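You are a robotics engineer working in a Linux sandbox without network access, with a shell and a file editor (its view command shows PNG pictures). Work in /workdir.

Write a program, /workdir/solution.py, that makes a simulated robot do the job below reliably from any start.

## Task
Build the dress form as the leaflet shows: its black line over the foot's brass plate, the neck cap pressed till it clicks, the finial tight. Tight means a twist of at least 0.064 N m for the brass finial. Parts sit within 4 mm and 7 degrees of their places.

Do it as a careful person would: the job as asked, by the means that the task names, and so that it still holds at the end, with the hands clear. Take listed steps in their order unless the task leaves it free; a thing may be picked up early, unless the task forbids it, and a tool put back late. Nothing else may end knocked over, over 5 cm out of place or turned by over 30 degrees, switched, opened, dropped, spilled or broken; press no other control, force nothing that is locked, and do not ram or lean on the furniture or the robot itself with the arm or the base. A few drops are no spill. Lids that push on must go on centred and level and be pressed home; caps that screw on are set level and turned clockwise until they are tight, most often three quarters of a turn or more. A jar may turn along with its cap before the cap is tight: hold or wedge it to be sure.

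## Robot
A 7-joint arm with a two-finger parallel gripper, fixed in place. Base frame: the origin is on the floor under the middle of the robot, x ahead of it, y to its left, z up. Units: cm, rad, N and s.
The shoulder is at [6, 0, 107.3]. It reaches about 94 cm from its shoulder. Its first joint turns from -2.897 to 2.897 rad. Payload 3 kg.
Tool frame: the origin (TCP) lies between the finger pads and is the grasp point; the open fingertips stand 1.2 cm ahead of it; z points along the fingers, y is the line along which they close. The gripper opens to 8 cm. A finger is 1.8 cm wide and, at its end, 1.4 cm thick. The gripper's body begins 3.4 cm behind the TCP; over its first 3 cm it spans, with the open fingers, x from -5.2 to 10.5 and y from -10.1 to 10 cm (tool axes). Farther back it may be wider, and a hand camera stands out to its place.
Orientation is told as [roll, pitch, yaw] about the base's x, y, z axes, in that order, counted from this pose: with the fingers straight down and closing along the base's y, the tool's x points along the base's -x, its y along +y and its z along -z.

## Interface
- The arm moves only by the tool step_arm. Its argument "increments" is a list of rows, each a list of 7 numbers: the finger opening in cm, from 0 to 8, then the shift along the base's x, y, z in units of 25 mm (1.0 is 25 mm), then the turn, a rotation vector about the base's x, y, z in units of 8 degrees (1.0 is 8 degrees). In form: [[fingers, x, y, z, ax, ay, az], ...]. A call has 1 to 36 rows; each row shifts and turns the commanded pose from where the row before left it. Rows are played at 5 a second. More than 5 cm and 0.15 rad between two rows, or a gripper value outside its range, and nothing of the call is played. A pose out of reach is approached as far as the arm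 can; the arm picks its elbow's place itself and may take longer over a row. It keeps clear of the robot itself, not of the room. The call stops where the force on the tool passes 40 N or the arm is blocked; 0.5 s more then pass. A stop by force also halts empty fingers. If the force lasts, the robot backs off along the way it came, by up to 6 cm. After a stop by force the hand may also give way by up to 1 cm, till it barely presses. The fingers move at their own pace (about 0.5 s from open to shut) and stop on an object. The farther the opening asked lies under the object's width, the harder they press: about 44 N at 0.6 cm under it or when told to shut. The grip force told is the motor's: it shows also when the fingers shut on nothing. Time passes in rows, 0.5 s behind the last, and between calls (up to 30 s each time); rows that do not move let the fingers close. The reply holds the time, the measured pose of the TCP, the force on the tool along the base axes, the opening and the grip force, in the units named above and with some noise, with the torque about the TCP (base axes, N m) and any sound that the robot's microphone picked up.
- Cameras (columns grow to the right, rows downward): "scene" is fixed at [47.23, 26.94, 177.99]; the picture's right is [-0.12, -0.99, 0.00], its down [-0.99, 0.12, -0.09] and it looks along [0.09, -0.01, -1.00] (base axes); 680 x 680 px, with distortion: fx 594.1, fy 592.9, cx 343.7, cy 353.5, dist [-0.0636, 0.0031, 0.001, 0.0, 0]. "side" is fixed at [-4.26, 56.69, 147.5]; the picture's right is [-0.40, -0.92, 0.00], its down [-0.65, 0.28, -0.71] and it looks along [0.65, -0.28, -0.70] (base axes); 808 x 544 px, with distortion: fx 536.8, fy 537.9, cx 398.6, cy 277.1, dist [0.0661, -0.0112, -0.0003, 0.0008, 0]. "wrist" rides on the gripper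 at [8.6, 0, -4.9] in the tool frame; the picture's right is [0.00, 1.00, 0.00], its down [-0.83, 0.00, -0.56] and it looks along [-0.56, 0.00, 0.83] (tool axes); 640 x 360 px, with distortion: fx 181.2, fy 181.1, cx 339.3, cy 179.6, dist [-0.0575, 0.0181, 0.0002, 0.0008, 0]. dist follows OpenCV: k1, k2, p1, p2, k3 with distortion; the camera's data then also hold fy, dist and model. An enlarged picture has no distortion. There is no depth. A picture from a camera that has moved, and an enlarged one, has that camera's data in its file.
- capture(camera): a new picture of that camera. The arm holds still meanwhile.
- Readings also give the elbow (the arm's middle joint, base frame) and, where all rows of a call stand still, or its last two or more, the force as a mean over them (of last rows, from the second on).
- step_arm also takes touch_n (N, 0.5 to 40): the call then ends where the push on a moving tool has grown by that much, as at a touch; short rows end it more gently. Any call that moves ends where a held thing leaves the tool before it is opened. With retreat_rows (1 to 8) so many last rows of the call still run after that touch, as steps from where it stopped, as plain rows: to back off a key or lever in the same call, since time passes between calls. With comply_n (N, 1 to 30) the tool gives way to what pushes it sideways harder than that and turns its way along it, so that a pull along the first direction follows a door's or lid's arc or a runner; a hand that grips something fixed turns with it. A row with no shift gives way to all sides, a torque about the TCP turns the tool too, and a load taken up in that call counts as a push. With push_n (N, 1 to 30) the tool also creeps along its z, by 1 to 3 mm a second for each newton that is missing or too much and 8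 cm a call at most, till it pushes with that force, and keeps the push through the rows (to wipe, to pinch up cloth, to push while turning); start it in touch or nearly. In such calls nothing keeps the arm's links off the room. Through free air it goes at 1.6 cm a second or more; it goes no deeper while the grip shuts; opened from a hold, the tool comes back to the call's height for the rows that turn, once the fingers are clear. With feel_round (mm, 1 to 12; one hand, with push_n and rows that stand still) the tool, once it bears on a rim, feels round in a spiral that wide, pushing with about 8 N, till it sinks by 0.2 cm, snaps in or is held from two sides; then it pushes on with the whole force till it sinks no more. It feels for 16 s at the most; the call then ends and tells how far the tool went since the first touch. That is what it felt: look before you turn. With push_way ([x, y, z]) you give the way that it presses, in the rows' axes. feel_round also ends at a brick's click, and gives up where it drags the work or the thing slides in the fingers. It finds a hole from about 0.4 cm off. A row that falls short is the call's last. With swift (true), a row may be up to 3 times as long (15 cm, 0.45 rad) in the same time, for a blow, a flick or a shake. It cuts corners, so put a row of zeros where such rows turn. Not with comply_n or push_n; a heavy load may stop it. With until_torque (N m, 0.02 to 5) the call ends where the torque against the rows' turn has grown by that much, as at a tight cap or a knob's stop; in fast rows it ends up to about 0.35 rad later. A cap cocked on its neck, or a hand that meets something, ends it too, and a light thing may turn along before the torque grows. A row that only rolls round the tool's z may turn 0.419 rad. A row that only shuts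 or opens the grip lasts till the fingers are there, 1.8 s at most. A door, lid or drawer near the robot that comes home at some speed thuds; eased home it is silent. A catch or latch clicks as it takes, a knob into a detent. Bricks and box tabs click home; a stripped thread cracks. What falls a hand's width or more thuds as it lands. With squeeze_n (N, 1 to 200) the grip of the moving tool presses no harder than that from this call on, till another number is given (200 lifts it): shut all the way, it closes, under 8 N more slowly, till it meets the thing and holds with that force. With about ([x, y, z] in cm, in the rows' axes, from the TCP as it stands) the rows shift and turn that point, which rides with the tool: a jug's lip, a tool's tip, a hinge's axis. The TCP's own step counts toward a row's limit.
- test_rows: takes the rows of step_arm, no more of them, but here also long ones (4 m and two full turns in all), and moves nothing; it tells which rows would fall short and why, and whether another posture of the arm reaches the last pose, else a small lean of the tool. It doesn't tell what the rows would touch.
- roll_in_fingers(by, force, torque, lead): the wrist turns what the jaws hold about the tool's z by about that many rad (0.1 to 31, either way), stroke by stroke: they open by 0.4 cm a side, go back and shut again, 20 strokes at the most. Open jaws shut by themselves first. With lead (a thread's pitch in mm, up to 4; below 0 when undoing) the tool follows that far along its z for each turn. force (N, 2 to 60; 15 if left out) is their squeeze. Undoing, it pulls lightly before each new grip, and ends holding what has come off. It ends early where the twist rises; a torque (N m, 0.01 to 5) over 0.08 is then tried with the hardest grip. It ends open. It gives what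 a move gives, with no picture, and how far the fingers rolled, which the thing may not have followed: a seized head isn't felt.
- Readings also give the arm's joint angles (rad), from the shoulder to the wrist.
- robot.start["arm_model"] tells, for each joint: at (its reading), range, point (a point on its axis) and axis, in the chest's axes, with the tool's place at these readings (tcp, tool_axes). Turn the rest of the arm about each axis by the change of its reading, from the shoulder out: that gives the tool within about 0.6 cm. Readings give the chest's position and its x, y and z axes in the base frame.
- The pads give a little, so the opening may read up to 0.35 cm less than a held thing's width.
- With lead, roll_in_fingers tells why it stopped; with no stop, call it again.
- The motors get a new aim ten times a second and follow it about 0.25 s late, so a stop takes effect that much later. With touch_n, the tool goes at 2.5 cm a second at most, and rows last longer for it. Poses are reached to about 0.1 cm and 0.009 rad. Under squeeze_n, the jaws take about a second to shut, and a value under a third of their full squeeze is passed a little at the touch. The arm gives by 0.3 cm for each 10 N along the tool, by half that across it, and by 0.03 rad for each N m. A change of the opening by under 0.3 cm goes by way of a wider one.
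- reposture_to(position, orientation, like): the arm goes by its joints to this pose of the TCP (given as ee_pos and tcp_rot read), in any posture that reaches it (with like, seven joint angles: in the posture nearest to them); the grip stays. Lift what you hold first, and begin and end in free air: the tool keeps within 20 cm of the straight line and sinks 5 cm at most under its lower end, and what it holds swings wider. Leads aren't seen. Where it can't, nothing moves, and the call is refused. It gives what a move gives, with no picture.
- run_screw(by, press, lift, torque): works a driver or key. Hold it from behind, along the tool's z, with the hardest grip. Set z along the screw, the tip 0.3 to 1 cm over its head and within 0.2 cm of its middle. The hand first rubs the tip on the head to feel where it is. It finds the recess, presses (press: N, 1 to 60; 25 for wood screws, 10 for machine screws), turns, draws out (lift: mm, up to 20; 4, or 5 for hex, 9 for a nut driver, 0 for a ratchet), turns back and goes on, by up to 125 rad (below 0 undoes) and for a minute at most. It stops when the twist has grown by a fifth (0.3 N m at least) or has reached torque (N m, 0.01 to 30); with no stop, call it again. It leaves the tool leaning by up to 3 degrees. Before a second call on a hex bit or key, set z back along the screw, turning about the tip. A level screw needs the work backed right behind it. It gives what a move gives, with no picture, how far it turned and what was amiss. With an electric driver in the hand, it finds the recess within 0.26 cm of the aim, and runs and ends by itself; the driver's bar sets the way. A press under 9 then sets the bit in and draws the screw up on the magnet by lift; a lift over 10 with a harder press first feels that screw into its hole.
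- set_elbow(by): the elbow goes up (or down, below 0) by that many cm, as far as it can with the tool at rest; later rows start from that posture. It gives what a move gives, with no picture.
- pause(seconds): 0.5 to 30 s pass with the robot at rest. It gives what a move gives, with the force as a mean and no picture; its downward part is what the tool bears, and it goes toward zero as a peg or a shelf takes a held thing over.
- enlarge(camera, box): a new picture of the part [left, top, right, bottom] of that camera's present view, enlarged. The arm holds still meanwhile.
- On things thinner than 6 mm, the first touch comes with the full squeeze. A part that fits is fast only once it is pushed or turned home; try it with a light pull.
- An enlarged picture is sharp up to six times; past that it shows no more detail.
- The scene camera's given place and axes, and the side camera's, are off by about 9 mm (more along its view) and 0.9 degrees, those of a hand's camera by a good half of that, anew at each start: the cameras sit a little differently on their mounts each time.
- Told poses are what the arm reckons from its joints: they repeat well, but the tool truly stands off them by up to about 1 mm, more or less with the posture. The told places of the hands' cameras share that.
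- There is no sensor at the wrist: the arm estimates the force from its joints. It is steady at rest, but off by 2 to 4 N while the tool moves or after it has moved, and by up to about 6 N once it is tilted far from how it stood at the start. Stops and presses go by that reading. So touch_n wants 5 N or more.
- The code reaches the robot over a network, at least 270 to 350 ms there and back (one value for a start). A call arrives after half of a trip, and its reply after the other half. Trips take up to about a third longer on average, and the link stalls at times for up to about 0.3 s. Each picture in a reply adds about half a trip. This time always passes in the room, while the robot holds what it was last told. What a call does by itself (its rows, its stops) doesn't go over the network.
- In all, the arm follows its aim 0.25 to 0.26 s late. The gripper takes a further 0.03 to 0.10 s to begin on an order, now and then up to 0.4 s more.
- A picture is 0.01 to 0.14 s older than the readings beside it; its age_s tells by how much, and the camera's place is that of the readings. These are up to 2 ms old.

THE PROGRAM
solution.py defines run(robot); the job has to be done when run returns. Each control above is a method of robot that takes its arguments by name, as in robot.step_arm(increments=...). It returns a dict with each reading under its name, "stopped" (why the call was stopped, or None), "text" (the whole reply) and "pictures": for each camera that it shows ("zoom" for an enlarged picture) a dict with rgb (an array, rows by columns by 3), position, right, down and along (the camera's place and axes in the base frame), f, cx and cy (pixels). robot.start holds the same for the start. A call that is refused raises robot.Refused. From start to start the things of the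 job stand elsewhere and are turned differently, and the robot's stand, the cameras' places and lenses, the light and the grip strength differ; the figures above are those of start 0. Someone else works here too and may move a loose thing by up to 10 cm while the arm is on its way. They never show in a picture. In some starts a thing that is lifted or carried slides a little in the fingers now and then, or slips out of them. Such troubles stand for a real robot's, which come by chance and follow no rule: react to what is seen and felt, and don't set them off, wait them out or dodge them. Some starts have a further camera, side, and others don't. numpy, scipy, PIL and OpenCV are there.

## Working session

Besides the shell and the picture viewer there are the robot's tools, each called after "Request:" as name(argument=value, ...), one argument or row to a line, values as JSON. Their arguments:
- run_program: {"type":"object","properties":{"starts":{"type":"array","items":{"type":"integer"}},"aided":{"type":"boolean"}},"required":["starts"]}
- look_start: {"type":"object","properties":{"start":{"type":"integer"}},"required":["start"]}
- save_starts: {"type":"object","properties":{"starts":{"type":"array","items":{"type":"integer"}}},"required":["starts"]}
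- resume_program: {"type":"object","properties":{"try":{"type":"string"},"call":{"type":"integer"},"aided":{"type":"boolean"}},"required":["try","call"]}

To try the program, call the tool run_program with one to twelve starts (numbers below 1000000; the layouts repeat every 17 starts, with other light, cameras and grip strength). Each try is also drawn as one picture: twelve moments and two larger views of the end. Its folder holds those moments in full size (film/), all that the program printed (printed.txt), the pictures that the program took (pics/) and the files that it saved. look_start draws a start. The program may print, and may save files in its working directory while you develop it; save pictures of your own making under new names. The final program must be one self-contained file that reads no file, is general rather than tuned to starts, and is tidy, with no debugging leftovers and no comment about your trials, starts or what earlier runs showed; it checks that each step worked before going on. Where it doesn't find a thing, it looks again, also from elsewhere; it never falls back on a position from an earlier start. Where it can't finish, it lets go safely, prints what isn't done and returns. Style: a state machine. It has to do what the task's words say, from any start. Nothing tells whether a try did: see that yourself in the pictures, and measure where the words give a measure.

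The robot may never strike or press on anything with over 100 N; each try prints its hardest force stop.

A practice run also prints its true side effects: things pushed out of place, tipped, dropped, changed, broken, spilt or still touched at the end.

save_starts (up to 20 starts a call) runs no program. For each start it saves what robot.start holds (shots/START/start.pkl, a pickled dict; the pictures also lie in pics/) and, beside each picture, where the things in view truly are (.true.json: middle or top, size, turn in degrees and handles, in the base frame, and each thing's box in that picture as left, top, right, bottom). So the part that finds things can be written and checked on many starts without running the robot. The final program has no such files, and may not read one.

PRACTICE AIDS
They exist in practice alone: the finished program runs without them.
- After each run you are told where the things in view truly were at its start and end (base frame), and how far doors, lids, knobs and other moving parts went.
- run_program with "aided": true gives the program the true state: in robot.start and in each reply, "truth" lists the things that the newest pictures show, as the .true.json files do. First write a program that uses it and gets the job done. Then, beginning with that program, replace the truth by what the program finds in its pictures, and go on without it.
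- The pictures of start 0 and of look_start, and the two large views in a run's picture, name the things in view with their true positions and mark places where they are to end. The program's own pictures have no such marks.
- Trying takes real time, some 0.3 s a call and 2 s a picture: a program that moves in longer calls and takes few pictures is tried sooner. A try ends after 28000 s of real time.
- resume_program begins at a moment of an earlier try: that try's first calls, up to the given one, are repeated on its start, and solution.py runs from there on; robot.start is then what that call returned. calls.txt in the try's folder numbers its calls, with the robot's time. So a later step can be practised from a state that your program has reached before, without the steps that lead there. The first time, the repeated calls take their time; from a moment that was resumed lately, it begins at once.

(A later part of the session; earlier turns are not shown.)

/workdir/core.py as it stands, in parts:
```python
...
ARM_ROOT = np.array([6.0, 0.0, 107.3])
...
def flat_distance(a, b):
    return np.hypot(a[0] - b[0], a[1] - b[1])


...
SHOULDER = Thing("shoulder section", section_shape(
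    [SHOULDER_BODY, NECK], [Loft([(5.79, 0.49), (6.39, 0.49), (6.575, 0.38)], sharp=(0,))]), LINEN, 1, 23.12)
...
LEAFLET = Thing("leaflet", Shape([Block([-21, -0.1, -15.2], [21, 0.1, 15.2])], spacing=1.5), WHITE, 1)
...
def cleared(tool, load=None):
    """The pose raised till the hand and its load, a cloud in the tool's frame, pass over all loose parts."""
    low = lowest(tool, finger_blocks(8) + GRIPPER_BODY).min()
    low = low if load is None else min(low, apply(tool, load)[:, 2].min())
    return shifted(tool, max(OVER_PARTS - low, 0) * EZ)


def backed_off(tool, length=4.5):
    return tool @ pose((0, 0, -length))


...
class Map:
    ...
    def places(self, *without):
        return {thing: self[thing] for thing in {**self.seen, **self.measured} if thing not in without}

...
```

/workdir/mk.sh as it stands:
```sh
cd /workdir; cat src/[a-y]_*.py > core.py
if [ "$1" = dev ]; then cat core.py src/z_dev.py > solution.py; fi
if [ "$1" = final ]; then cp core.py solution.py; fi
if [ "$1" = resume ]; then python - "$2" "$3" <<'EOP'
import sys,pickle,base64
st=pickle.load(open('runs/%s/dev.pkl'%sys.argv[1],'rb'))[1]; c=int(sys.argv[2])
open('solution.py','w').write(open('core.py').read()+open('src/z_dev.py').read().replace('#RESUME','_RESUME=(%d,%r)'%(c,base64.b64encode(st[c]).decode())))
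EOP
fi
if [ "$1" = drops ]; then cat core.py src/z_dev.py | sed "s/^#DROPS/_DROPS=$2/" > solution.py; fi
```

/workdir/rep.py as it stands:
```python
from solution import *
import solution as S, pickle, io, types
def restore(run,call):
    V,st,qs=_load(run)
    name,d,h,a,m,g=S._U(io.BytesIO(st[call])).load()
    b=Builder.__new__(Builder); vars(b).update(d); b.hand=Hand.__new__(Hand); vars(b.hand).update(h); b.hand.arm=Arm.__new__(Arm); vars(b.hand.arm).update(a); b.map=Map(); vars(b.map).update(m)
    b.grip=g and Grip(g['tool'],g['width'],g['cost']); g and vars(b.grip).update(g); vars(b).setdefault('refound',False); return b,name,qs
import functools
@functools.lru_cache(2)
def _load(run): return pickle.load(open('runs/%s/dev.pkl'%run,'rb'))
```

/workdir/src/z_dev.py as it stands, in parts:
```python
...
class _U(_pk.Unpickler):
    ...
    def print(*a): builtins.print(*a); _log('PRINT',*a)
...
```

View /workdir/runs/039_start609/film/11_953s.png

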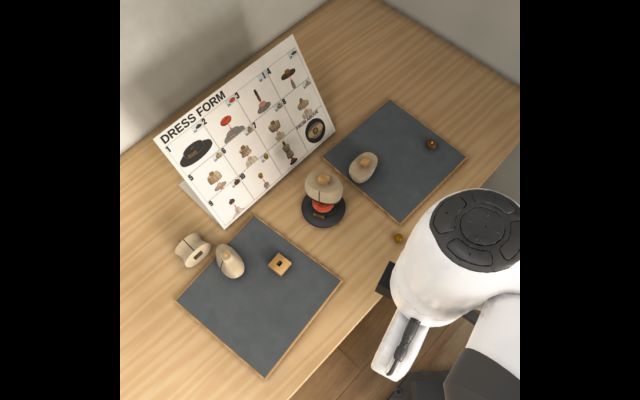

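```bash
cd /workdir && grep -n "==\|DROP\|PRINT" runs/039_start609/log.txt | sed -n '40,120p' | cut -c1-140; ls runs/039_start609/pics | tail -8
```

```text
111:== #196 t=420 real 579 SEAT oval plate  j3 -0.01 dq 0.01 
116:== #206 t=435 real 607 INSPECT oval plate  j3 -0.01 dq 0.01 
119:== #212 t=444 real 617 CHOOSE oval plate  j3 -0.07 dq 0.06 
120:== #212 t=444 real 617 INSPECT hip section  j3 -0.07 dq 0.06 
125:== #218 t=455 real 628 PLAN hip section  j3 0.11 dq 0.10 
126:== #218 t=455 real 628 GRASP hip section  j3 0.11 dq 0.10 grip pitch -0 cost 0.2
131:== #224 t=468 real 638 CARRY hip section  j3 -0.03 dq 0.04 
133:== #226 t=472 real 647 SEAT hip section  j3 0.08 dq 0.08 
138:== #236 t=489 real 671 INSPECT hip section  j3 0.08 dq 0.08 
143:== #242 t=499 real 682 CHOOSE hip section  j3 -0.03 dq 0.02 
144:== #242 t=499 real 682 INSPECT waist section  j3 -0.03 dq 0.02 
149:== #250 t=514 real 695 PLAN waist section  j3 -0.02 dq 0.03 
150:== #250 t=514 real 695 GRASP waist section  j3 -0.02 dq 0.03 grip pitch -12 cost 1.3
155:== #258 t=529 real 707 CARRY waist section  j3 -0.01 dq 0.02 
157:FORCED DROP
159:PRINT waist section, carry: the arm was stopped: FORCED DROP
160:== #260 t=533 real 712 RECOVER waist section  j3 -0.13 dq 0.13 
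161:== #262 t=536 real 715 CHOOSE waist section  j3 -0.13 dq 0.13 
162:== #262 t=536 real 715 INSPECT hip section  j3 -0.13 dq 0.13 
167:== #269 t=548 real 726 CHOOSE hip section  j3 0.07 dq 0.06 
168:== #269 t=548 real 726 SEEK waist section  j3 0.07 dq 0.06 
170:== #284 t=564 real 776 INSPECT waist section  j3 -0.00 dq 0.00 
175:== #295 t=610 real 815 PLAN waist section  j3 0.01 dq 0.01 
176:== #295 t=610 real 816 SWEEP waist section  j3 0.01 dq 0.01 
177:== #295 t=610 real 823 MAKE_ROOM waist section  j3 0.01 dq 0.01 
178:== #295 t=610 real 825 CHOOSE waist section  j3 0.01 dq 0.01 
179:== #295 t=610 real 825 INSPECT waist section  j3 0.01 dq 0.01 
184:== #301 t=635 real 852 PLAN waist section  j3 -0.03 dq 0.03 
185:== #301 t=635 real 853 SWEEP waist section  j3 -0.03 dq 0.03 
186:== #301 t=635 real 858 MAKE_ROOM waist section  j3 -0.03 dq 0.03 
187:== #301 t=635 real 861 CHOOSE waist section  j3 -0.03 dq 0.03 
188:== #301 t=635 real 861 INSPECT waist section  j3 -0.03 dq 0.03 
193:== #306 t=657 real 886 PLAN waist section  j3 0.02 dq 0.02 
194:== #306 t=657 real 887 SWEEP waist section  j3 0.02 dq 0.02 
195:== #306 t=657 real 892 MAKE_ROOM waist section  j3 0.02 dq 0.02 
196:== #306 t=657 real 895 CHOOSE waist section  j3 0.02 dq 0.02 
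197:== #306 t=657 real 895 INSPECT waist section  j3 0.02 dq 0.02 
202:== #312 t=681 real 919 PLAN waist section  j3 -0.04 dq 0.03 
203:== #312 t=681 real 919 SWEEP waist section  j3 -0.04 dq 0.03 
204:== #312 t=681 real 926 MAKE_ROOM waist section  j3 -0.04 dq 0.03 
205:== #312 t=681 real 929 CHOOSE waist section  j3 -0.04 dq 0.03 
206:== #312 t=681 real 929 INSPECT waist section  j3 -0.04 dq 0.03 
211:== #317 t=704 real 951 PLAN waist section  j3 0.02 dq 0.02 
212:== #317 t=704 real 951 SWEEP waist section  j3 0.02 dq 0.02 
213:== #317 t=704 real 957 MAKE_ROOM waist section  j3 0.02 dq 0.02 
214:== #317 t=704 real 959 CHOOSE waist section  j3 0.02 dq 0.02 
215:== #317 t=704 real 959 INSPECT waist section  j3 0.02 dq 0.02 
220:== #323 t=727 real 984 PLAN waist section  j3 -0.04 dq 0.03 
221:== #323 t=727 real 984 SWEEP waist section  j3 -0.04 dq 0.03 
222:== #323 t=727 real 990 MAKE_ROOM waist section  j3 -0.04 dq 0.03 
223:== #323 t=727 real 993 CHOOSE waist section  j3 -0.04 dq 0.03 
224:== #323 t=727 real 993 INSPECT waist section  j3 -0.04 dq 0.03 
229:== #328 t=749 real 1015 PLAN waist section  j3 0.01 dq 0.00 
230:== #328 t=749 real 1016 SWEEP waist section  j3 0.01 dq 0.00 
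231:== #328 t=749 real 1022 MAKE_ROOM waist section  j3 0.01 dq 0.00 
232:== #328 t=749 real 1024 CHOOSE waist section  j3 0.01 dq 0.00 
233:== #328 t=749 real 1024 INSPECT waist section  j3 0.01 dq 0.00 
238:== #334 t=772 real 1047 PLAN waist section  j3 -0.04 dq 0.03 
239:== #334 t=772 real 1048 SWEEP waist section  j3 -0.04 dq 0.03 
240:== #334 t=772 real 1054 MAKE_ROOM waist section  j3 -0.04 dq 0.03 
241:== #334 t=772 real 1057 CHOOSE waist section  j3 -0.04 dq 0.03 
242:== #334 t=772 real 1057 INSPECT waist section  j3 -0.04 dq 0.03 
247:== #340 t=795 real 1078 PLAN waist section  j3 0.03 dq 0.03 
248:== #340 t=795 real 1079 SWEEP waist section  j3 0.03 dq 0.03 
249:== #340 t=795 real 1084 MAKE_ROOM waist section  j3 0.03 dq 0.03 
250:== #340 t=795 real 1088 CHOOSE waist section  j3 0.03 dq 0.03 
251:== #340 t=795 real 1088 INSPECT waist section  j3 0.03 dq 0.03 
256:== #345 t=816 real 1109 PLAN waist section  j3 -0.02 dq 0.01 
257:== #345 t=816 real 1109 SWEEP waist section  j3 -0.02 dq 0.01 
258:== #345 t=816 real 1114 MAKE_ROOM waist section  j3 -0.02 dq 0.01 
259:== #345 t=816 real 1118 CHOOSE waist section  j3 -0.02 dq 0.01 
260:== #345 t=816 real 1118 INSPECT waist section  j3 -0.02 dq 0.01 
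265:== #351 t=839 real 1139 PLAN waist section  j3 0.04 dq 0.04 
266:== #351 t=839 real 1139 SWEEP waist section  j3 0.04 dq 0.04 
267:== #351 t=839 real 1145 MAKE_ROOM waist section  j3 0.04 dq 0.04 
268:== #351 t=839 real 1148 CHOOSE waist section  j3 0.04 dq 0.04 
269:== #351 t=839 real 1148 INSPECT waist section  j3 0.04 dq 0.04 
274:== #356 t=862 real 1169 PLAN waist section  j3 -0.01 dq 0.00 
275:== #356 t=862 real 1169 SWEEP waist section  j3 -0.01 dq 0.00 
276:== #356 t=862 real 1176 MAKE_ROOM waist section  j3 -0.01 dq 0.00 
277:== #356 t=862 real 1178 CHOOSE waist section  j3 -0.01 dq 0.00 
413_zoom.json
413_zoom.png
416_zoom.json
416_zoom.png
418_zoom.json
418_zoom.png
422_zoom.json
422_zoom.png
```

```bash
cd /workdir && cat > t50.py <<'EOF'
from rep import *
b,name,qs=restore('039_start609',295)
print(name,b.part.name)
part=b.part; frame=b.map[part]
print(frame.round(2), flat_distance(frame[:3,3],ARM_ROOT))
for t,f in b.map.places().items(): print(t.name, f[:3,3].round(1))
for without in ([],[SHOULDER],[SHOULDER,LEAFLET]):
    room=b.room(part,*without)
    for ways in (grips_of,pinches_of):
        gs=list(ways(part,frame))
        if not gs: print(ways.__name__,'none'); continue
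        tools=[frame@g.tool for g in gs]
        gaps,j,spare=room.gaps(tools,6)
        print([w.name for w in without],ways.__name__,len(gs),'reach',(spare>0.12).sum(),'gap',(gaps>0.1).sum())
        if not without:
            for g,t,ga,sp in zip(gs,tools,gaps,spare):
                print('  ',np.round(t[:3,3],1),np.round(t[:3,2],2),round(ga,2),round(sp,2), room.gaps([backed_off(t),cleared(backed_off(t))],g.opening)[0].round(2))
EOF
python t50.py 2>&1 | head -120
```

```text
INSPECT waist section
[[ 0.71 -0.07  0.7  46.32]
 [-0.7  -0.08  0.71 71.93]
 [ 0.01 -0.99 -0.11 76.75]
 [ 0.    0.    0.    1.  ]] 82.4589620929453
leaflet [74.1 57.1 87.7]
board [74.6 20.6 74. ]
board [37.9 56.9 74. ]
foot [59.6 41.  74. ]
shoulder section [45.  64.5 74.5]
neck cap [78.1 10.1 74.4]
bust section [69.6 29.9 74.9]
finial [49.9 22.4 74.4]
holder [44.  52.1 74.5]
waist section [46.3 71.9 76.8]
pin cushion [59.6 41.  76.4]
post [59.6 40.9 74.8]
oval plate [59.7 40.9 82.6]
hip section [59.6 40.8 83.5]
[] grips_of 24 reach 0 gap 0
   [50.3 76.  76.1] [-0.14 -0.16 -0.98] -1.0 -1.0 [-1. -1.]
   [50.3 76.  76.1] [-0.14 -0.16 -0.98] -1.0 -1.0 [-1. -1.]
   [50.4 76.1 76.1] [-0.21 -0.23 -0.95] -1.0 -1.0 [-1. -1.]
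   [50.4 76.1 76.1] [-0.21 -0.23 -0.95] -1.0 -1.0 [-1. -1.]
   [50.5 76.1 76.1] [-0.28 -0.3  -0.91] -1.0 -1.0 [-1. -1.]
   [50.5 76.1 76.1] [-0.28 -0.3  -0.91] -1.0 -1.0 [-1. -1.]
   [50.5 76.2 76.1] [-0.35 -0.36 -0.86] -1.0 -1.0 [-1. -1.]
   [50.5 76.2 76.1] [-0.35 -0.36 -0.86] -1.0 -1.0 [-1. -1.]
   [50.6 76.2 76.1] [-0.41 -0.42 -0.81] -1.0 -1.0 [-1. -1.]
   [50.6 76.2 76.1] [-0.41 -0.42 -0.81] -1.0 -1.0 [-1. -1.]
   [50.6 76.3 76.1] [-0.47 -0.48 -0.74] -1.0 -1.0 [-1. -1.]
   [50.6 76.3 76.1] [-0.47 -0.48 -0.74] -1.0 -1.0 [-1. -1.]
   [50.7 76.3 76.1] [-0.52 -0.53 -0.67] -1.0 -1.0 [-1. -1.]
   [50.7 76.3 76.1] [-0.52 -0.53 -0.67] -1.0 -1.0 [-1. -1.]
   [50.7 76.3 76.5] [-0.57 -0.58 -0.59] -1.0 -1.0 [-1. -1.]
   [50.7 76.3 76.5] [-0.57 -0.58 -0.59] -1.0 -1.0 [-1. -1.]
   [50.5 76.2 76.5] [-0.35 -0.36 -0.86] -1.0 -1.0 [-1. -1.]
   [50.5 76.2 76.5] [-0.35 -0.36 -0.86] -1.0 -1.0 [-1. -1.]
   [50.5 76.1 76.1] [-0.28 -0.3  -0.91] -1.0 -1.0 [-1. -1.]
   [50.5 76.1 76.1] [-0.28 -0.3  -0.91] -1.0 -1.0 [-1. -1.]
   [50.4 76.1 76.1] [-0.21 -0.23 -0.95] -1.0 -1.0 [-1. -1.]
   [50.4 76.1 76.1] [-0.21 -0.23 -0.95] -1.0 -1.0 [-1. -1.]
   [50.3 76.  76.1] [-0.14 -0.16 -0.98] -1.0 -1.0 [-1. -1.]
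   [50.3 76.  76.1] [-0.14 -0.16 -0.98] -1.0 -1.0 [-1. -1.]
[] pinches_of 14 reach 0 gap 0
   [48.6 74.1 76.8] [-0.29  0.29 -0.91] -1.0 -1.0 [-1. -1.]
   [48.5 74.1 76.6] [-0.15  0.15 -0.98] -1.0 -1.0 [-1. -1.]
   [48.5 74.2 76.5] [ 0. -0. -1.] -1.0 -1.0 [-1. -1.]
   [48.5 74.2 76.6] [ 0.15 -0.15 -0.98] -1.0 -1.0 [-1. -1.]
   [48.5 74.2 76.7] [ 0.29 -0.29 -0.91] -1.0 -1.0 [-1. -1.]
   [48.3 74.4 76.9] [ 0.42 -0.42 -0.81] -1.0 -1.0 [-1. -1.]
   [48.2 74.5 77. ] [ 0.53 -0.53 -0.67] -1.0 -1.0 [-1. -1.]
   [48.5 74.2 76.7] [ 0.29 -0.29 -0.91] -1.0 -1.0 [-1. -1.]
   [48.5 74.2 76.6] [ 0.15 -0.15 -0.98] -1.0 -1.0 [-1. -1.]
   [48.5 74.2 76.5] [ 0. -0. -1.] -1.0 -1.0 [-1. -1.]
   [48.5 74.1 76.6] [-0.15  0.15 -0.98] -1.0 -1.0 [-1. -1.]
   [48.6 74.1 76.8] [-0.29  0.29 -0.91] -1.0 -1.0 [-1. -1.]
   [48.8 73.9 76.9] [-0.42  0.42 -0.81] -1.0 -1.0 [-1. -1.]
   [48.9 73.8 77. ] [-0.53  0.53 -0.67] -1.0 -1.0 [-1. -1.]
['shoulder section'] grips_of 24 reach 0 gap 0
['shoulder section'] pinches_of 14 reach 0 gap 0
['shoulder section', 'leaflet'] grips_of 24 reach 0 gap 0
['shoulder section', 'leaflet'] pinches_of 14 reach 0 gap 0
```

```bash
cd /workdir && sh mk.sh final && cat src/a_head.py src/b_solids.py src/c_parts.py
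```

```text
"""Builds the dress form.

Every part is found by fitting its shape to the edges in camera pictures: roughly in the scene camera,
then closely in the wrist camera. A state machine fetches the parts in the leaflet's order, seats them,
tightens the finial and turns the form back so that its black line stands over the brass plate.
Lengths are in cm, angles in rad, poses are 4 x 4 matrices in the base frame.
"""
import collections
import contextlib
import enum
import functools
import itertools

import cv2
import numpy as np
from scipy.spatial import ConvexHull, cKDTree
from scipy.spatial.transform import Rotation

DEG = np.pi / 180
EX, EY, EZ = np.eye(3)
ARM_ROOT = np.array([6.0, 0.0, 107.3])


# ---------------------------------------------------------------- poses

def unit(v):
    return v / np.maximum(np.linalg.norm(v, axis=-1, keepdims=True), 1e-12)


def wrap(angle):
    return (angle + np.pi) % (2 * np.pi) - np.pi


def turn(vector):
    return cv2.Rodrigues(np.asarray(vector, float))[0]


def turn_vector(rot):
    return Rotation.from_matrix(rot).as_rotvec()


def pose(position=(0, 0, 0), rot=np.eye(3)):
    result = np.eye(4)
    result[:3, :3], result[:3, 3] = rot, position
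    return result


def upright(position, yaw=0.0):
    return pose(position, turn(yaw * EZ))


def inverse(frame):
    return pose(-frame[:3, :3].T @ frame[:3, 3], frame[:3, :3].T)


def apply(frame, points):
    return np.asarray(points, float) @ frame[:3, :3].T + frame[:3, 3]


def shifted(frame, shift):
    return pose(frame[:3, 3] + shift, frame[:3, :3])


def twisted(frame, twist, centre):
    """The frame turned by twist[3:] about a point, then shifted by twist[:3]."""
    rot = turn(twist[3:])
    return pose(centre + rot @ (frame[:3, 3] - centre) + twist[:3], rot @ frame[:3, :3])


def yaw_of(frame):
    return np.arctan2(frame[1, 0] - frame[0, 1], frame[0, 0] + frame[1, 1])


def tilt_of(frame):
    return np.arccos(np.clip(frame[2, 2], -1, 1))


def is_down(frame):
    """Whether a thing in this pose has fallen over."""
    return tilt_of(frame) > 40 * DEG


def angle_between(a, b):
    return np.linalg.norm(turn_vector(a[:3, :3] @ b[:3, :3].T))


def heading(angle):
    return np.array([np.cos(angle), np.sin(angle), 0.0])


def azimuth_of(point):
    return np.arctan2(point[1] - ARM_ROOT[1], point[0] - ARM_ROOT[0])


def around_root(azimuth, radius, height):
    return ARM_ROOT * [1, 1, 0] + radius * heading(azimuth) + height * EZ


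def flat_distance(a, b):
    return np.hypot(a[0] - b[0], a[1] - b[1])


# ---------------------------------------------------------------- solids

def edge_line(start, end, normal_a, normal_b, spacing=0.12):
    """Samples of a straight edge, as rows of point, tangent and the normals of its two faces."""
    start, end = np.asarray(start, float), np.asarray(end, float)
    length = np.linalg.norm(end - start)
    count = int(np.clip(length / spacing, 2, 40))
    margin = min(0.1 / length, 0.25)
    points = start + np.linspace(margin, 1 - margin, count)[:, None] * (end - start)
    return np.stack(np.broadcast_arrays(points, unit(end - start), np.asarray(normal_a, float),
                                        np.asarray(normal_b, float)), axis=1)


def edge_loop(corners, normal):
    """Samples of a closed outline drawn on a flat face."""
    return np.concatenate([edge_line(a, b, normal, normal) for a, b in zip(corners, np.roll(corners, 1, axis=0))])


class Block:
    """A box between two corners, with edges eased by a bevel."""
    skin = None

    def __init__(self, low, high, bevel=0.0, rooted=False):
        self.low, self.high = np.minimum(low, high).astype(float), np.maximum(low, high).astype(float)
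        middle, half = (self.low + self.high) / 2, (self.high - self.low) / 2
        lines = []
        for k, sign_i, sign_j in itertools.product(range(3), (-1, 1), (-1, 1)):
            along, a, b = np.eye(3)[k], sign_i * np.eye(3)[k - 1], sign_j * np.eye(3)[k - 2]
            at_root = rooted and a[2] + b[2] < 0
            point = middle + (a + b) * (half - (0 if at_root else bevel))
            faces = (a + b + EZ,) * 2 if at_root else (a, b)
            lines.append(edge_line(point - along * half, point + along * half, *faces))
        self.edges = np.concatenate(lines)

    def contains(self, points, margin):
        return np.all((points > self.low + margin) & (points < self.high - margin), axis=-1)

    def cloud(self, spacing):
        ticks = [np.linspace(a, b, int(np.ceil((b - a) / spacing)) + 1) for a, b in zip(self.low, self.high)]
        grid = np.stack(np.meshgrid(*ticks), axis=-1).reshape(-1, 3)
        return grid[~self.contains(grid, 1e-6)]


class Loft:
    """A body of oval rings (z, half width, half depth, shift along y), listed from bottom to top.

    Round rings are given as (z, radius); a power over 2 makes the ovals squarer. The rings named in sharp
    show as edges; bore is the radius of a hole along the axis.
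    """
    ANGLES = np.linspace(0, 2 * np.pi, 72, endpoint=False)

    def __init__(self, rings, sharp=(0, -1), bore=0.0, power=2.0):
        rings = np.array([(r[0], r[1], r[1], 0) if len(r) == 2 else (*r, 0)[:4] for r in rings], float)
        self.rings, self.bore, self.power = rings, bore, power
        points, normals, firsts, lasts = [], [], [], []
        for lower, upper in zip(rings, rings[1:]):
            count = int(np.linalg.norm(upper - lower) / 0.17) + 2
            band, tangents = self.circles(np.linspace(lower, upper, count))
            points.append(band)
            normals.append(unit(np.cross(tangents, band[-1] - band[0])))
            firsts.append(normals[-1][0])
            lasts.append(normals[-1][-1])
        self.skin = np.concatenate(points), np.concatenate(normals)
        circles, tangents = self.circles(rings)
        below, above = [-EZ] + lasts, firsts + [EZ]
        self.edges = np.concatenate([np.zeros((0, 4, 3))] + [
            np.stack(np.broadcast_arrays(circles[i], unit(tangents[i]), below[i], above[i]), axis=1) for i in sharp])

    def circles(self, rings):
        z, a, b, y = (column[:, None] for column in rings.T)
        cos, sin = np.cos(self.ANGLES), np.sin(self.ANGLES)
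        swell = (np.abs(cos) ** self.power + np.abs(sin) ** self.power) ** (-1 / self.power)
        points = np.stack(np.broadcast_arrays(a * swell * cos, y + b * swell * sin, z), axis=-1)
        return points, np.roll(points, -1, axis=1) - np.roll(points, 1, axis=1)

    def ring_at(self, z):
        return [np.interp(z, self.rings[:, 0], self.rings[:, k]) for k in (1, 2, 3)]

    def contains(self, points, margin):
        x, y, z = np.moveaxis(points, -1, 0)
        a, b, shift = self.ring_at(z)
        inside = np.abs(x / (a - margin)) ** self.power + np.abs((y - shift) / (b - margin)) ** self.power < 1
        if self.bore:
            inside &= np.hypot(x, y) > self.bore + margin
        return inside & (z > self.rings[0, 0] + margin) & (z < self.rings[-1, 0] - margin)

    def cloud(self, spacing):
        points = self.skin[0].reshape(-1, 3)
        ends = [self.circles(self.rings[[0, -1]] * [1, k, k, 1])[0].reshape(-1, 3) for k in (0.1, 0.4, 0.7)]
        points = np.concatenate([self.circles(self.rings[[0, -1]])[0].reshape(-1, 3), points] + ends)
        return points[np.unique(np.round(points / spacing), axis=0, return_index=True)[1]]

    def horizon(self, eye):
        """The points where rays from the eye graze the skin, with the skin's normals there."""
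        points, normals = self.skin
        facing = np.einsum("ijk,ijk->ij", normals, eye - points)
        found = []
        for axis in (0, 1):
            i, j = np.nonzero(facing * np.roll(facing, -1, axis) < 0)
            if axis == 0:
                i, j = i[i < len(facing) - 1], j[i < len(facing) - 1]
            after = (i + 1, j) if axis == 0 else (i, (j + 1) % facing.shape[1])
            share = (facing[i, j] / (facing[i, j] - facing[after]))[:, None]
            found.append([(1 - share) * grid[i, j] + share * grid[after] for grid in (points, normals)])
        return np.concatenate([f[0] for f in found]), unit(np.concatenate([f[1] for f in found]))


class Shape:
    """Solids and drawn lines that move as one."""
    RAY_STEPS = np.cumsum(np.geomspace(0.12, 0.9, 26))

    def __init__(self, solids, marks=(), spacing=0.6):
        self.solids = solids
        self.edges = np.concatenate([s.edges for s in solids] + list(marks))
        self.cloud = np.concatenate([s.cloud(spacing) for s in solids])
        self.low, self.high = self.cloud.min(axis=0), self.cloud.max(axis=0)
        self.middle = np.array([0, 0, (self.low[2] + self.high[2]) / 2])
        self.width = (self.high - self.low)[:2].min()
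        self.radius = np.linalg.norm(self.cloud - self.middle, axis=1).max()

    def hides(self, points, eye):
        """Whether this shape lies between the points and the eye, all in its own frame."""
        rays = unit(eye - points)
        nearest = np.einsum("ij,ij->i", self.middle - points, rays)
        gap = np.linalg.norm(points + nearest[:, None] * rays - self.middle, axis=1)
        near = np.flatnonzero((gap < self.radius) & (nearest > -self.radius))
        begin, end = np.maximum(nearest[near, None] - self.radius, 0), np.linalg.norm(eye - points[near, None], axis=2)
        samples = points[near, None] + np.minimum(begin + self.RAY_STEPS, end)[..., None] * rays[near, None]
        hidden = np.zeros(len(points), bool)
        for solid in self.solids:
            hidden[near] |= solid.contains(samples, 0.03).any(axis=1)
        return hidden

    def outline(self, eye):
        """Points of the edges that face the eye, and the normals of the planes through them and the eye."""
        point, tangent, face_a, face_b = np.moveaxis(self.edges, 1, 0)
        ray = unit(eye - point)
        shown = np.maximum(np.einsum("ij,ij->i", face_a, ray), np.einsum("ij,ij->i", face_b, ray)) > 0.05
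        found = [(point[shown], unit(np.cross(tangent[shown], ray[shown])))]
        found += [s.horizon(eye) for s in self.solids if s.skin is not None]
        return np.concatenate([f[0] for f in found]), np.concatenate([f[1] for f in found])


# ---------------------------------------------------------------- the parts
# Each part's frame lies in its underside, on the form's axis, with x along the oval and the front at -y.

TABLE = 74.0
BOARD_TOP = 0.8
OVAL = 2.3


def tenon(z, half_x=1.165, half_y=0.777, height=1.93):
    return Block([-half_x, -half_y, z], [half_x, half_y, z + height], rooted=True)


def front_line(loft):
    """The corners of the line down the front of a loft."""
    return np.array([(0, y - b - 0.02, z) for z, _, b, y in loft.rings])


def section_shape(lofts, others):
    marks = []
    for corners, side in itertools.product(map(front_line, lofts), (-0.1, 0.1)):
        for lower, upper in zip(corners, corners[1:]):
            normal = unit(np.cross(EX, upper - lower))
            marks.append(edge_line(lower + side * EX, upper + side * EX, normal, normal))
    return Shape(lofts + others, marks)


def rim(radius, z):
    """A circle that shows from above."""
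    edges = Loft([(z - 1, radius), (z, radius)], sharp=(-1,)).edges
    edges[:, 2] = EZ
    return edges


def flat_box(half_x, half_y, z):
    return np.array([[-half_x, -half_y, z], [half_x, -half_y, z], [half_x, half_y, z], [-half_x, half_y, z]])


HIP_BODY = Loft([(0, 4.60, 3.11, 0.09), (1.2, 4.67, 3.20, 0.135), (2.4, 4.66, 3.22, 0.16), (3.6, 4.345, 3.04, 0.11),
                 (4.79, 3.895, 2.75, 0.04)], power=OVAL)
WAIST_BODY = Loft([(0, 3.90, 2.755, 0.035), (0.92, 3.56, 2.53, 0), (1.84, 3.24, 2.30, -0.03), (2.76, 3.15, 2.26, -0.05),
                   (3.68, 3.33, 2.38, -0.08), (4.6, 3.54, 2.49, -0.15)], power=OVAL)
BUST_BODY = Loft([(0, 3.55, 2.46, -0.13), (1.05, 3.85, 2.79, -0.32), (2.1, 3.96, 3.05, -0.46), (3.15, 4.20, 3.0, -0.30),
                  (4.2, 4.33, 2.81, -0.095)], power=OVAL)
SHOULDER_BODY = Loft([(0, 4.33, 2.825, -0.10), (0.8, 4.6, 2.62, 0), (1.6, 4.8, 2.39, 0.07), (2.1, 4.735, 2.16, 0.08),
                      (2.6, 4.33, 1.94, 0.09), (3.1, 3.29, 1.68, 0.10), (3.6, 1.865, 1.43, 0.09), (4.0, 1.33, 1.35, 0.045)],
                     sharp=(0,), power=OVAL)
NECK = Loft([(4.0, 1.3), (4.6, 1.31), (5.79, 1.285)], sharp=(-1,))

PINE = (-0.3, 0.07, 0.02)
WHITE, SLATE, IRON = (0.25, -0.2, -0.42), (-0.42, -0.3, -0.56), (-0.64, -0.22, -0.47)
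RED, WALNUT, LINEN, BRASS = (-0.25, 0.77, 0.41), (-0.45, 0.14, 0.02), (0.08, -0.1, -0.155), (-0.5, 0.13, 0.98)


class Thing:
    """A kind of thing on the table.

    colour is told against the table's; turns is how often the shape repeats in a full turn, 0 if it is round;
    seat is its height over the foot's underside in the finished form.
    """

    def __init__(self, name, shape, colour, turns, seat=0.0):
        self.name, self.shape, self.colour = name, shape, np.float32(colour)
        self.turns, self.seat = turns, seat
        self.line = np.concatenate([front_line(s) for s in shape.solids if s.skin is not None]) if colour is LINEN else None

    def yaws(self, rot):
        """Yaws that cover all the ways in which the thing can look in this orientation."""
        turns = self.turns if rot[2, 2] > 0.99 else 1
        return np.arange(0, 2 * np.pi / turns - 1e-6, min(1.2 / self.shape.radius, 15 * DEG)) if turns else np.zeros(1)

    def resting(self, rot, spot, height):
        """The pose with this orientation whose middle is over the spot and whose lowest point is at that height."""
        low = ((self.shape.cloud - self.shape.middle) @ rot[2]).min()
        return pose(np.array([spot[0], spot[1], height - low]) - rot @ self.shape.middle, rot)

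    def lying(self):
        """The orientations, other than upright, in which the thing can rest."""
        if self not in PARTS or self is CUSHION:
            return []
        if self is POST:
            return [turn(tilt * DEG * EX) @ turn(roll * DEG * EZ) for tilt in (90, 65, 45) for roll in (0, 90)]
        count = np.arange(600) + 0.5
        ups = np.array([np.sin(b) * heading(a) + np.cos(b) * EZ for a, b in zip(2.39996 * count, np.arccos(1 - count / 300))])
        if not self.turns:
            ups = np.array([np.sin(b) * EX + np.cos(b) * EZ for b in np.linspace(0, np.pi, 61)])
        heights = -(ups @ (self.shape.cloud - self.shape.cloud.mean(axis=0)).T).min(axis=1)
        lowest = np.where(ups @ ups.T > np.cos(20 * DEG), heights, np.inf).min(axis=1)
        ups = ups[(heights <= lowest) & (ups[:, 2] < 0.85) & ((ups[:, 1] >= 0) | (self.turns != 2))]
        return [turn(unit(np.cross(up, EZ) + 1e-9 * EY) * np.arccos(up[2])) for up in ups]

    def propped(self):
        """Orientations in which the thing may lean on another."""
        ways = range(0, 360 // (self.turns or 12), 30) if self in PARTS else []
        return [turn(tilt * DEG * heading(way * DEG)) for tilt in (45, 70, 95, 120) for way in ways]


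FOOT = Thing("foot", Shape(
    [Loft([(0, 5.75), (0.46, 5.75), (1.0, 3.37)], sharp=(0,)), Loft([(1.0, 3.37), (2.36, 3.37)], sharp=(-1,)),
     Block([-1.5, -3.55, 1.45], [1.5, -2.9, 2.21])], [edge_loop(flat_box(0.61, 0.457, 2.36), EZ)]), IRON, 1)
CUSHION = Thing("pin cushion", Shape(
    [Loft([(0, 2.35), (0.34, 2.71), (0.95, 2.88), (1.48, 2.71), (1.83, 2.23)], sharp=(), bore=1.38)],
    [rim(1.02, 1.44), rim(1.38, 1.83)]), RED, 0, 2.4)
POST = Thing("post", Shape(
    [Block([-0.576, -0.4, 0], [0.576, 0.4, 1.6]), tenon(7.8, 0.576, 0.4, 1.57),
     Loft([(1.6, 0.88), (3.77, 0.88), (4.2, 0.63), (4.7, 0.83), (5.2, 0.63), (5.63, 0.88), (7.8, 0.88)])]),
    WALNUT, 2, 0.8)
PLATE = Thing("oval plate", Shape(
    [Loft([(0, 4.42, 2.92), (0.15, 4.57, 3.08), (0.82, 4.57, 3.08), (0.97, 4.42, 2.92)], sharp=(), power=OVAL),
     tenon(0.97)]), WALNUT, 2, 8.6)
HIP = Thing("hip section", section_shape([HIP_BODY], [tenon(4.79)]), LINEN, 1, 9.55)
WAIST = Thing("waist section", section_shape([WAIST_BODY], [tenon(4.6)]), LINEN, 1, 14.33)
BUST = Thing("bust section", section_shape([BUST_BODY], [tenon(4.2)]), LINEN, 1, 18.93)
SHOULDER = Thing("shoulder section", section_shape(
    [SHOULDER_BODY, NECK], [Loft([(5.79, 0.49), (6.39, 0.49), (6.575, 0.38)], sharp=(0,))]), LINEN, 1, 23.12)
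CAP = Thing("neck cap", Shape(
    [Loft([(0, 1.385), (0.57, 1.44), (1.06, 1.44), (1.41, 1.2)]), Loft([(1.41, 0.29), (2.12, 0.29), (2.3, 0.19)], sharp=(0,))]),
    WALNUT, 0, 28.9)
FINIAL = Thing("finial", Shape(
    [Loft([(0, 0.77), (0.1, 0.775), (0.5, 0.575), (0.72, 0.85), (1.21, 1.09), (1.98, 1.135), (2.58, 0.79)])]),
    BRASS, 0, 30.3)
PARTS = [CUSHION, POST, PLATE, HIP, WAIST, BUST, SHOULDER, CAP, FINIAL]

BOARDS = [Thing("board", Shape([Block([-14.5, -14.5, 0], [14.5, 14.5, BOARD_TOP])], spacing=1.0), SLATE, 4) for _ in range(2)]
HOLDER = Thing("holder", Shape([Block([-2, -2, -0.1], [2, 2, 1.6])]), PINE, 4)
POST_IN_HOLDER = Thing("post in its holder", Shape(HOLDER.shape.solids + POST.shape.solids), PINE, 2)
LEAFLET = Thing("leaflet", Shape([Block([-21, -0.1, -15.2], [21, 0.1, 15.2])], spacing=1.5), WHITE, 1)
LEAFLET_LEAN = turn(-29.5 * DEG * EX)
POST_END_FOR_END = pose(2 * POST.shape.middle, turn(np.pi * EX))


class Hold:
    """A place to grip a part.

    widths are those along x and y, or one if it is round; floor is the fingertips' lowest height;
    swing is how many degrees the fingers may slant from the part's axis.
    """

    def __init__(self, widths, floor, swing=84, cost=0.0):
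        self.widths, self.floor, self.swing, self.cost = widths, floor, swing, cost


HOLDS = {
    CUSHION: [Hold([5.7], 0.05)],
    POST: [Hold([1.15, 0.8], 7.8), Hold([1.76], 5.5, 108, cost=1.0)],
    PLATE: [Hold([2.33, 1.55], 0.97)],
    HIP: [Hold([2.33, 1.55], 4.79)],
    WAIST: [Hold([2.33, 1.55], 4.6)],
    BUST: [Hold([2.33, 1.55], 4.2)],
    SHOULDER: [Hold([2.6], 3.95)],
    CAP: [Hold([2.85], 0.0, 168)],
    FINIAL: [Hold([2.25], 0.35, 168)],
}
ENTRY = {CUSHION: 0.3, POST: 3.5, PLATE: 1.6, HIP: 1.95, WAIST: 1.95, BUST: 1.95, SHOULDER: 1.95, CAP: 0.8, FINIAL: 0.9}
PROUD = {CAP: 0.2, FINIAL: 0.6}
```

```bash
cd /workdir && cat src/d_fit.py src/g_hand.py
```

```text
# ---------------------------------------------------------------- fitting shapes to pictures

class View:
    """An undistorted picture with its camera: x to the right, y down, z along the view."""
    FAINT = 0.016

    def __init__(self, picture, camera=None, tool=None):
        self.rgb = picture["rgb"]
        self.f, self.centre = picture["f"], np.array([picture["cx"], picture["cy"]])
        self.size = np.array(self.rgb.shape[1::-1])
        self.camera, self.tool = told_camera(picture) if camera is None else camera, tool
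        self.covers = []
        logs = np.log(cv2.GaussianBlur(self.rgb.astype(np.float32), (0, 0), 0.8) + 25)
        self.tones = logs @ np.float32([[1 / 3, 1.5, 0.75], [1 / 3, -1.5, 0.75], [1 / 3, 0, -1.5]])

    @property
    def eye(self):
        return self.camera[:3, 3]

    def project(self, points):
        local = (np.asarray(points, float) - self.eye) @ self.camera[:3, :3]
        return self.centre + self.f * local[..., :2] / np.maximum(local[..., 2:], 1e-3)

    def ground(self, pixels, height):
        """Where the rays of these pixels meet a level plane."""
        local = (np.asarray(pixels, float) - self.centre) / self.f
        rays = np.concatenate([local, np.ones_like(local[..., :1])], axis=-1) @ self.camera[:3, :3].T
        return self.eye + rays * (height - self.eye[2]) / np.minimum(rays[..., 2:], -1e-3)

    def shows(self, pixels, margin=3):
        return np.all((pixels > margin) & (pixels < self.size - 1 - margin), axis=-1)

    def scale(self, point):
        """Pixels to the cm at this point."""
        return self.f / max((point - self.eye) @ self.camera[:3, 2], 1.0)

    def sample(self, image, pixels):
        pixels = np.asarray(pixels, np.float32)
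        return cv2.remap(image, pixels[..., 0], pixels[..., 1], cv2.INTER_LINEAR, borderMode=cv2.BORDER_REPLICATE)

    def hidden(self, points, shape, frame):
        result = np.zeros(len(points), bool)
        for cover, place in [(shape, frame)] + self.covers:
            back = inverse(place)
            result |= cover.hides(apply(back, points), apply(back, self.eye))
        return result

    def outline(self, shape, frame, spacing=5.0):
        """The shape's visible edges, evenly spaced: points, pixels and the edges' normals in the picture.

        Also gives their share in all the edges that face the camera.
        """
        points, normals = shape.outline(apply(inverse(frame), self.eye))
        points, normals = apply(frame, points), normals @ frame[:3, :3].T
        pixels, across = self.project(points), unit(normals @ self.camera[:3, :2])
        cells = np.floor(pixels / spacing) @ [4, 40960] + np.round(np.arctan2(*across.T) * 4 / np.pi) % 4
        spaced = np.unique(cells, return_index=True)[1]
        keep = spaced[self.shows(pixels[spaced])]
        keep = keep[~self.hidden(points[keep], shape, frame)]
        return points[keep], pixels[keep], across[keep], len(keep) / max(len(spaced), 1)

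    def edges_near(self, pixels, across, width):
        """Edges met along the normals: their distances in pixels and strengths from 0 to 1, a row a point.

        Sharp edges count more than the soft ones of shadows.
        """
        reach = int(2.5 * width) + 5
        steps = np.arange(-reach, reach + 1.0)
        line = pixels[:, None] + steps[:, None] * across[:, None]
        side = 1.5 * across[:, None, ::-1] * [1, -1]
        left, middle, right = (self.sample(self.tones, line + k * side) for k in (-1, 0, 1))
        mean = (left + middle + right) / 3
        change = (mean[:, 2:] - mean[:, :-2]) / 2
        slope = np.linalg.norm(change, axis=-1)
        slanting = np.linalg.norm((right - left)[:, 4:-4], axis=-1) / 3
        before, here, after = slope[:, 2:-4], slope[:, 3:-3], slope[:, 4:-2]
        peak = (here >= before) & (here > after) & (here > 2 * slanting)
        fraction = 0.5 * (before - after) / np.minimum(before - 2 * here + after, -1e-9)
        flanks = ((change[:, :-6] + change[:, 6:]) * change[:, 3:-3]).sum(axis=-1) / (2 * here + 1e-9)
        sharp = np.maximum(here - np.maximum(flanks, 0), 0)
        strength = sharp ** 2 / (sharp ** 2 + self.FAINT ** 2)
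        return steps[4:-4] + np.where(peak, fraction, 0), np.where(peak, strength, 0)

    def motion(self, points, across, centre):
        """How far the edges move along their normals, in pixels, for each part of a twist about centre."""
        local = (points - self.eye) @ self.camera[:3, :3]
        depth = local[:, 2:]
        slopes = np.hstack([across, -(across * local[:, :2]).sum(axis=1, keepdims=True) / depth]) * self.f / depth
        slopes = slopes @ self.camera[:3, :3].T
        return np.hstack([slopes, np.cross(points - centre, slopes)])


def told_camera(picture):
    axes = np.column_stack([picture["right"], picture["down"], picture["along"]])
    return pose(picture["position"], Rotation.from_matrix(axes).as_matrix())


def match(distances, strengths, predicted, width):
    """For each point the likeliest of its edges: the distance to it and a weight."""
    likely = strengths * np.exp(-0.5 * ((distances - predicted[:, None]) / np.reshape(width, (-1, 1))) ** 2)
    rows, best = np.arange(len(likely)), likely.argmax(axis=1)
    return distances[rows, best], likely[rows, best]


def support(shape, frame, views, tolerance=0.05, due=0.35):
    """How well each view's edges bear out this pose, from 0 to 1; less if less than the due share of it is in sight."""
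    result = []
    for view in views:
        _, pixels, across, share = view.outline(shape, frame)
        width = max(tolerance * view.scale(frame[:3, 3]), 1.2)
        result.append(match(*view.edges_near(pixels, across, width), np.zeros(len(pixels)), width)[1].mean()
                      * min(share / due, 1) if len(pixels) >= 12 else 0.0)
    return np.array(result)


def narrowing_widths(view, frame, error):
    """Search widths in pixels, from one that spans this error down to the finest."""
    scale = view.scale(frame[:3, 3])
    widest, finest = max(error * scale, 2.0), max(0.03 * scale, 1.2)
    return [*np.geomspace(widest, finest, int(np.log2(widest / finest)) + 2), finest]


def fit(shape, frame, views, slack, error, pivot=None):
    """Moves the shape, from a pose that is off by about error, till its edges meet those in the views.

    slack tells how far it may move: three lengths and three angles along and about the axes of the pivot,
    which by default are the shape's own, through its middle.
    """
    back = inverse(frame)
    pivot = frame @ pose(shape.middle) if pivot is None else pivot
    axes = np.kron(np.eye(2), pivot[:3, :3])
    stiffness = axes @ np.diag(np.asarray(slack, float) ** -2) @ axes.T
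    for width in narrowing_widths(views[0], frame, error):
        centre = apply(frame @ back, pivot[:3, 3])
        found = []
        for view in views:
            points, pixels, across, _ = view.outline(shape, frame)
            if len(points):
                found.append((view.motion(points, across, centre), *view.edges_near(pixels, across, width)))
        if not found:
            break
        motion, distances, strengths = (np.concatenate(column) for column in zip(*found))
        strayed = np.concatenate([centre - pivot[:3, 3], turn_vector((frame @ back)[:3, :3])])
        twist = np.zeros(6)
        for narrowing in (1.0, 0.85, 0.7, 0.6):
            wanted, weight = match(distances, strengths, motion @ twist, width * narrowing)
            weighted = motion.T * weight / (4 * width ** 2)
            twist = np.linalg.solve(weighted @ motion + stiffness, weighted @ wanted - stiffness @ strayed)
        frame = twisted(frame, twist, centre)
    return frame


def calibrate(shape, frame, views, told, mount):
    """Fits a level thing on the table together with the wrist camera's mount, which lies near the told one."""
    stiffness = np.array([3, 3, 0.01, 0.002, 0.002, 1] + [0.6] * 3 + [0.012] * 3) ** -2.0
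    for width in narrowing_widths(views[-1], frame, 0.8) + [1.5] * 2:
        error = inverse(told) @ mount
        strayed = np.r_[0, 0, frame[2, 3] - TABLE, np.cross(EZ, frame[:3, 2]), error[:3, 3], turn_vector(error[:3, :3])]
        matrix, wanted = np.diag(stiffness), -stiffness * strayed
        for view in views:
            points, pixels, across, _ = view.outline(shape, frame)
            distances, weight = match(*view.edges_near(pixels, across, width), np.zeros(len(points)), width)
            motion = np.hstack([view.motion(points, across, frame[:3, 3]),
                                -view.motion(points, across, view.eye) @ np.kron(np.eye(2), view.camera[:3, :3])])
            weighted = motion.T * weight / (4 * width ** 2)
            matrix, wanted = matrix + weighted @ motion, wanted + weighted @ distances
        change = np.linalg.solve(matrix, wanted)
        frame, mount = twisted(frame, change[:6], frame[:3, 3]), mount @ pose(change[6:9], turn(change[9:]))
        for view in views:
            view.camera = view.tool @ mount
    return frame, mount


# ---------------------------------------------------------------- the hand

class Setback(Exception):
    """A step did not work out."""


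class Hand:
    """The gripper on its arm, with the wrist camera."""

    def __init__(self, robot):
        self.robot, self.arm, self.asked, self.clicked = robot, Arm(robot.start), 8.0, False
        self.note(robot.start)
        self.lens = robot.capture(camera="wrist")["pictures"]["wrist"]
        self.mount = self.told_mount = inverse(self.tool) @ told_camera(self.lens)

    def note(self, reply):
        """Takes in a reply's readings and tells why its call was stopped, if it was."""
        self.tool = pose(reply["ee_pos"], Rotation.from_euler("xyz", reply["tcp_rot"]).as_matrix() @ DOWN)
        self.opening, self.joints = reply["opening"], np.array(reply["joint angles"])
        self.listen(reply)
        return reply["stopped"]

    def listen(self, reply):
        self.clicked |= any(sound in str(reply.get("heard")) for sound in ("snap", "click"))

    def play(self, tools, rest=0, **options):
        """Goes through the poses, then rests for some rows. Tells why it was stopped, if it was."""
        steps = [np.r_[(b - a)[:3, 3] / 2.5, turn_vector(b[:3, :3] @ a[:3, :3].T) / (8 * DEG)]
                 for a, b in zip([self.tool] + tools, tools)] + [np.zeros(6)] * rest
        rows = [[float(np.clip(self.asked, 0, 8)), *step.tolist()] for step in steps]
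        for first in range(0, len(rows), 36):
            stopped = self.note(self.robot.step_arm(increments=rows[first:first + 36], **options))
            if stopped:
                return stopped
        return None

    def go(self, tools):
        """Goes through the poses, and makes up for what it then lacks of the last."""
        for _ in range(3):
            stopped = self.play(tools, rest=1)
            if stopped:
                raise Setback(f"the arm was stopped: {stopped}")
            if not tools or (np.linalg.norm((self.tool - tools[-1])[:3, 3]) < 0.5 and angle_between(self.tool, tools[-1]) < 0.04):
                return
            tools = between(self.tool, tools[-1], 1.5)
        raise Setback("the arm fell short")

    def move(self, stops, step=3.0):
        self.go(through([self.tool] + stops, step))

    def cruise(self, stops):
        """Goes through free air. The arm lets its elbow stray, so it goes in legs and sets the elbow upright between them."""
        tools = through([self.tool] + stops)
        while tools:
            count = max(self.arm.rows_upright(self.joints, tools), 1)
            self.go(tools[:count])
            tools = tools[count:]
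            upright_joints = self.arm.solve([self.tool])[0][0]
            if np.abs(self.joints - upright_joints).max() > (0.1 if tools else 0.2):
                angles = Rotation.from_matrix(self.tool[:3, :3] @ DOWN).as_euler("xyz")
                with contextlib.suppress(self.robot.Refused):
                    if self.note(self.robot.reposture_to(position=self.tool[:3, 3].tolist(), orientation=angles.tolist(),
                                                         like=upright_joints.tolist())):
                        raise Setback("the arm was stopped while it set its elbow")

    def close_in(self, goal, way=EZ):
        """Comes to a pose from one side in shrinking steps, each of which corrects the one before."""
        for length in (1.2, 0.5, 0.2, 0):
            self.move([shifted(goal, length * way)], 1.5)

    def creep(self, goal, way=EZ, step=0.12):
        """Goes slowly along a straight line that ends at the goal. Tells whether something held it back."""
        lengths = np.arange(0, (self.tool - goal)[:3, 3] @ way - step / 2, step)[::-1]
        stopped = self.play([shifted(goal, length * way) for length in lengths], touch_n=6)
        return bool(stopped or (self.tool - goal)[:3, 3] @ way > 0.3)

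    def open(self, width):
        self.asked = width
        self.play([], rest=3)

    def shut(self, force):
        self.asked = 0.0
        self.play([], rest=6, squeeze_n=force)

    def press(self, force, **options):
        self.play([], rest=10, push_n=force, push_way=[0, 0, -1], **options)

    def screw(self, angle, torque):
        """Rolls what is between the fingers clockwise. Tells whether the twist rose to the torque."""
        stopped = self.note(self.robot.roll_in_fingers(by=angle, force=15, torque=torque, lead=1.0))
        self.asked = self.opening
        return "torque" in str(stopped)

    def enlarge(self, box):
        reply = self.robot.enlarge(camera="wrist", box=[int(side) for side in box])
        self.listen(reply)
        picture = reply["pictures"]["zoom"]
        return picture, told_camera(picture) @ inverse(self.told_mount)

    def look(self, points, margin):
        """An enlarged view of these points and a margin round them."""
        local = apply(inverse(self.tool @ self.mount), points)
        depth = np.maximum(local[:, 2:], 3)
        square = ((local[:, :2] / depth) ** 2).sum(axis=1, keepdims=True).clip(max=3)
        (k1, k2), f, size = self.lens["dist"][:2], self.lens["f"], np.array(self.lens["rgb"].shape[1::-1])
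        pixels = [self.lens["cx"], self.lens["cy"]] + f * local[:, :2] / depth * (1 + k1 * square + k2 * square ** 2)
        low, high = (np.clip(end, 0, size) for end in (pixels.min(axis=0), pixels.max(axis=0)))
        half = np.maximum((high - low) / 2 + f * margin / depth.mean(), size / 12)
        picture, tool = self.enlarge([*np.maximum((low + high) / 2 - half, 0), *np.minimum((low + high) / 2 + half, size)])
        view = View(picture, tool @ self.mount, tool)
        view.covers.append((Shape([Block(*block) for block in finger_blocks(self.opening, 0.9)]), tool))
        return view


class Map:
    """Where things are: as measured closely, or as the scene camera saw them, set right by those seen both ways."""

    def __init__(self):
        self.seen, self.measured, self.pairs = {}, {}, {}

    def __contains__(self, thing):
        return thing in self.measured or thing in self.seen

    def __getitem__(self, thing):
        return self.measured[thing] if thing in self.measured else shifted(self.seen[thing], self.error(self.seen[thing]))

    def places(self, *without):
        return {thing: self[thing] for thing in {**self.seen, **self.measured} if thing not in without}

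    def error(self, frame):
        """What the scene camera is off by at this pose, by the shift, turn and scale that fit the pairs best."""
        if not self.pairs:
            return np.zeros(3)
        seen, measured = np.transpose(list(self.pairs.values()))
        spread, errors = seen - seen.mean(), measured - seen
        slope = spread.conj() @ errors / (spread.conj() @ spread + 400)
        error = errors.mean() + slope * (complex(*frame[:2, 3]) - seen.mean())
        return np.array([error.real, error.imag, 0])

    def as_seen(self, frame):
        return shifted(frame, -self.error(frame))

    def measure(self, thing, frame):
        if thing in self.seen and (not self.pairs or flat_distance(self[thing][:3, 3], frame[:3, 3]) < 1.5):
            self.pairs[thing] = [complex(*apply(place, thing.shape.middle)[:2]) for place in (self.seen[thing], frame)]
        else:
            self.seen.pop(thing, None)
        self.measured[thing] = frame

    def forget(self, thing):
        self.seen.pop(thing, None)
        self.measured.pop(thing, None)
```

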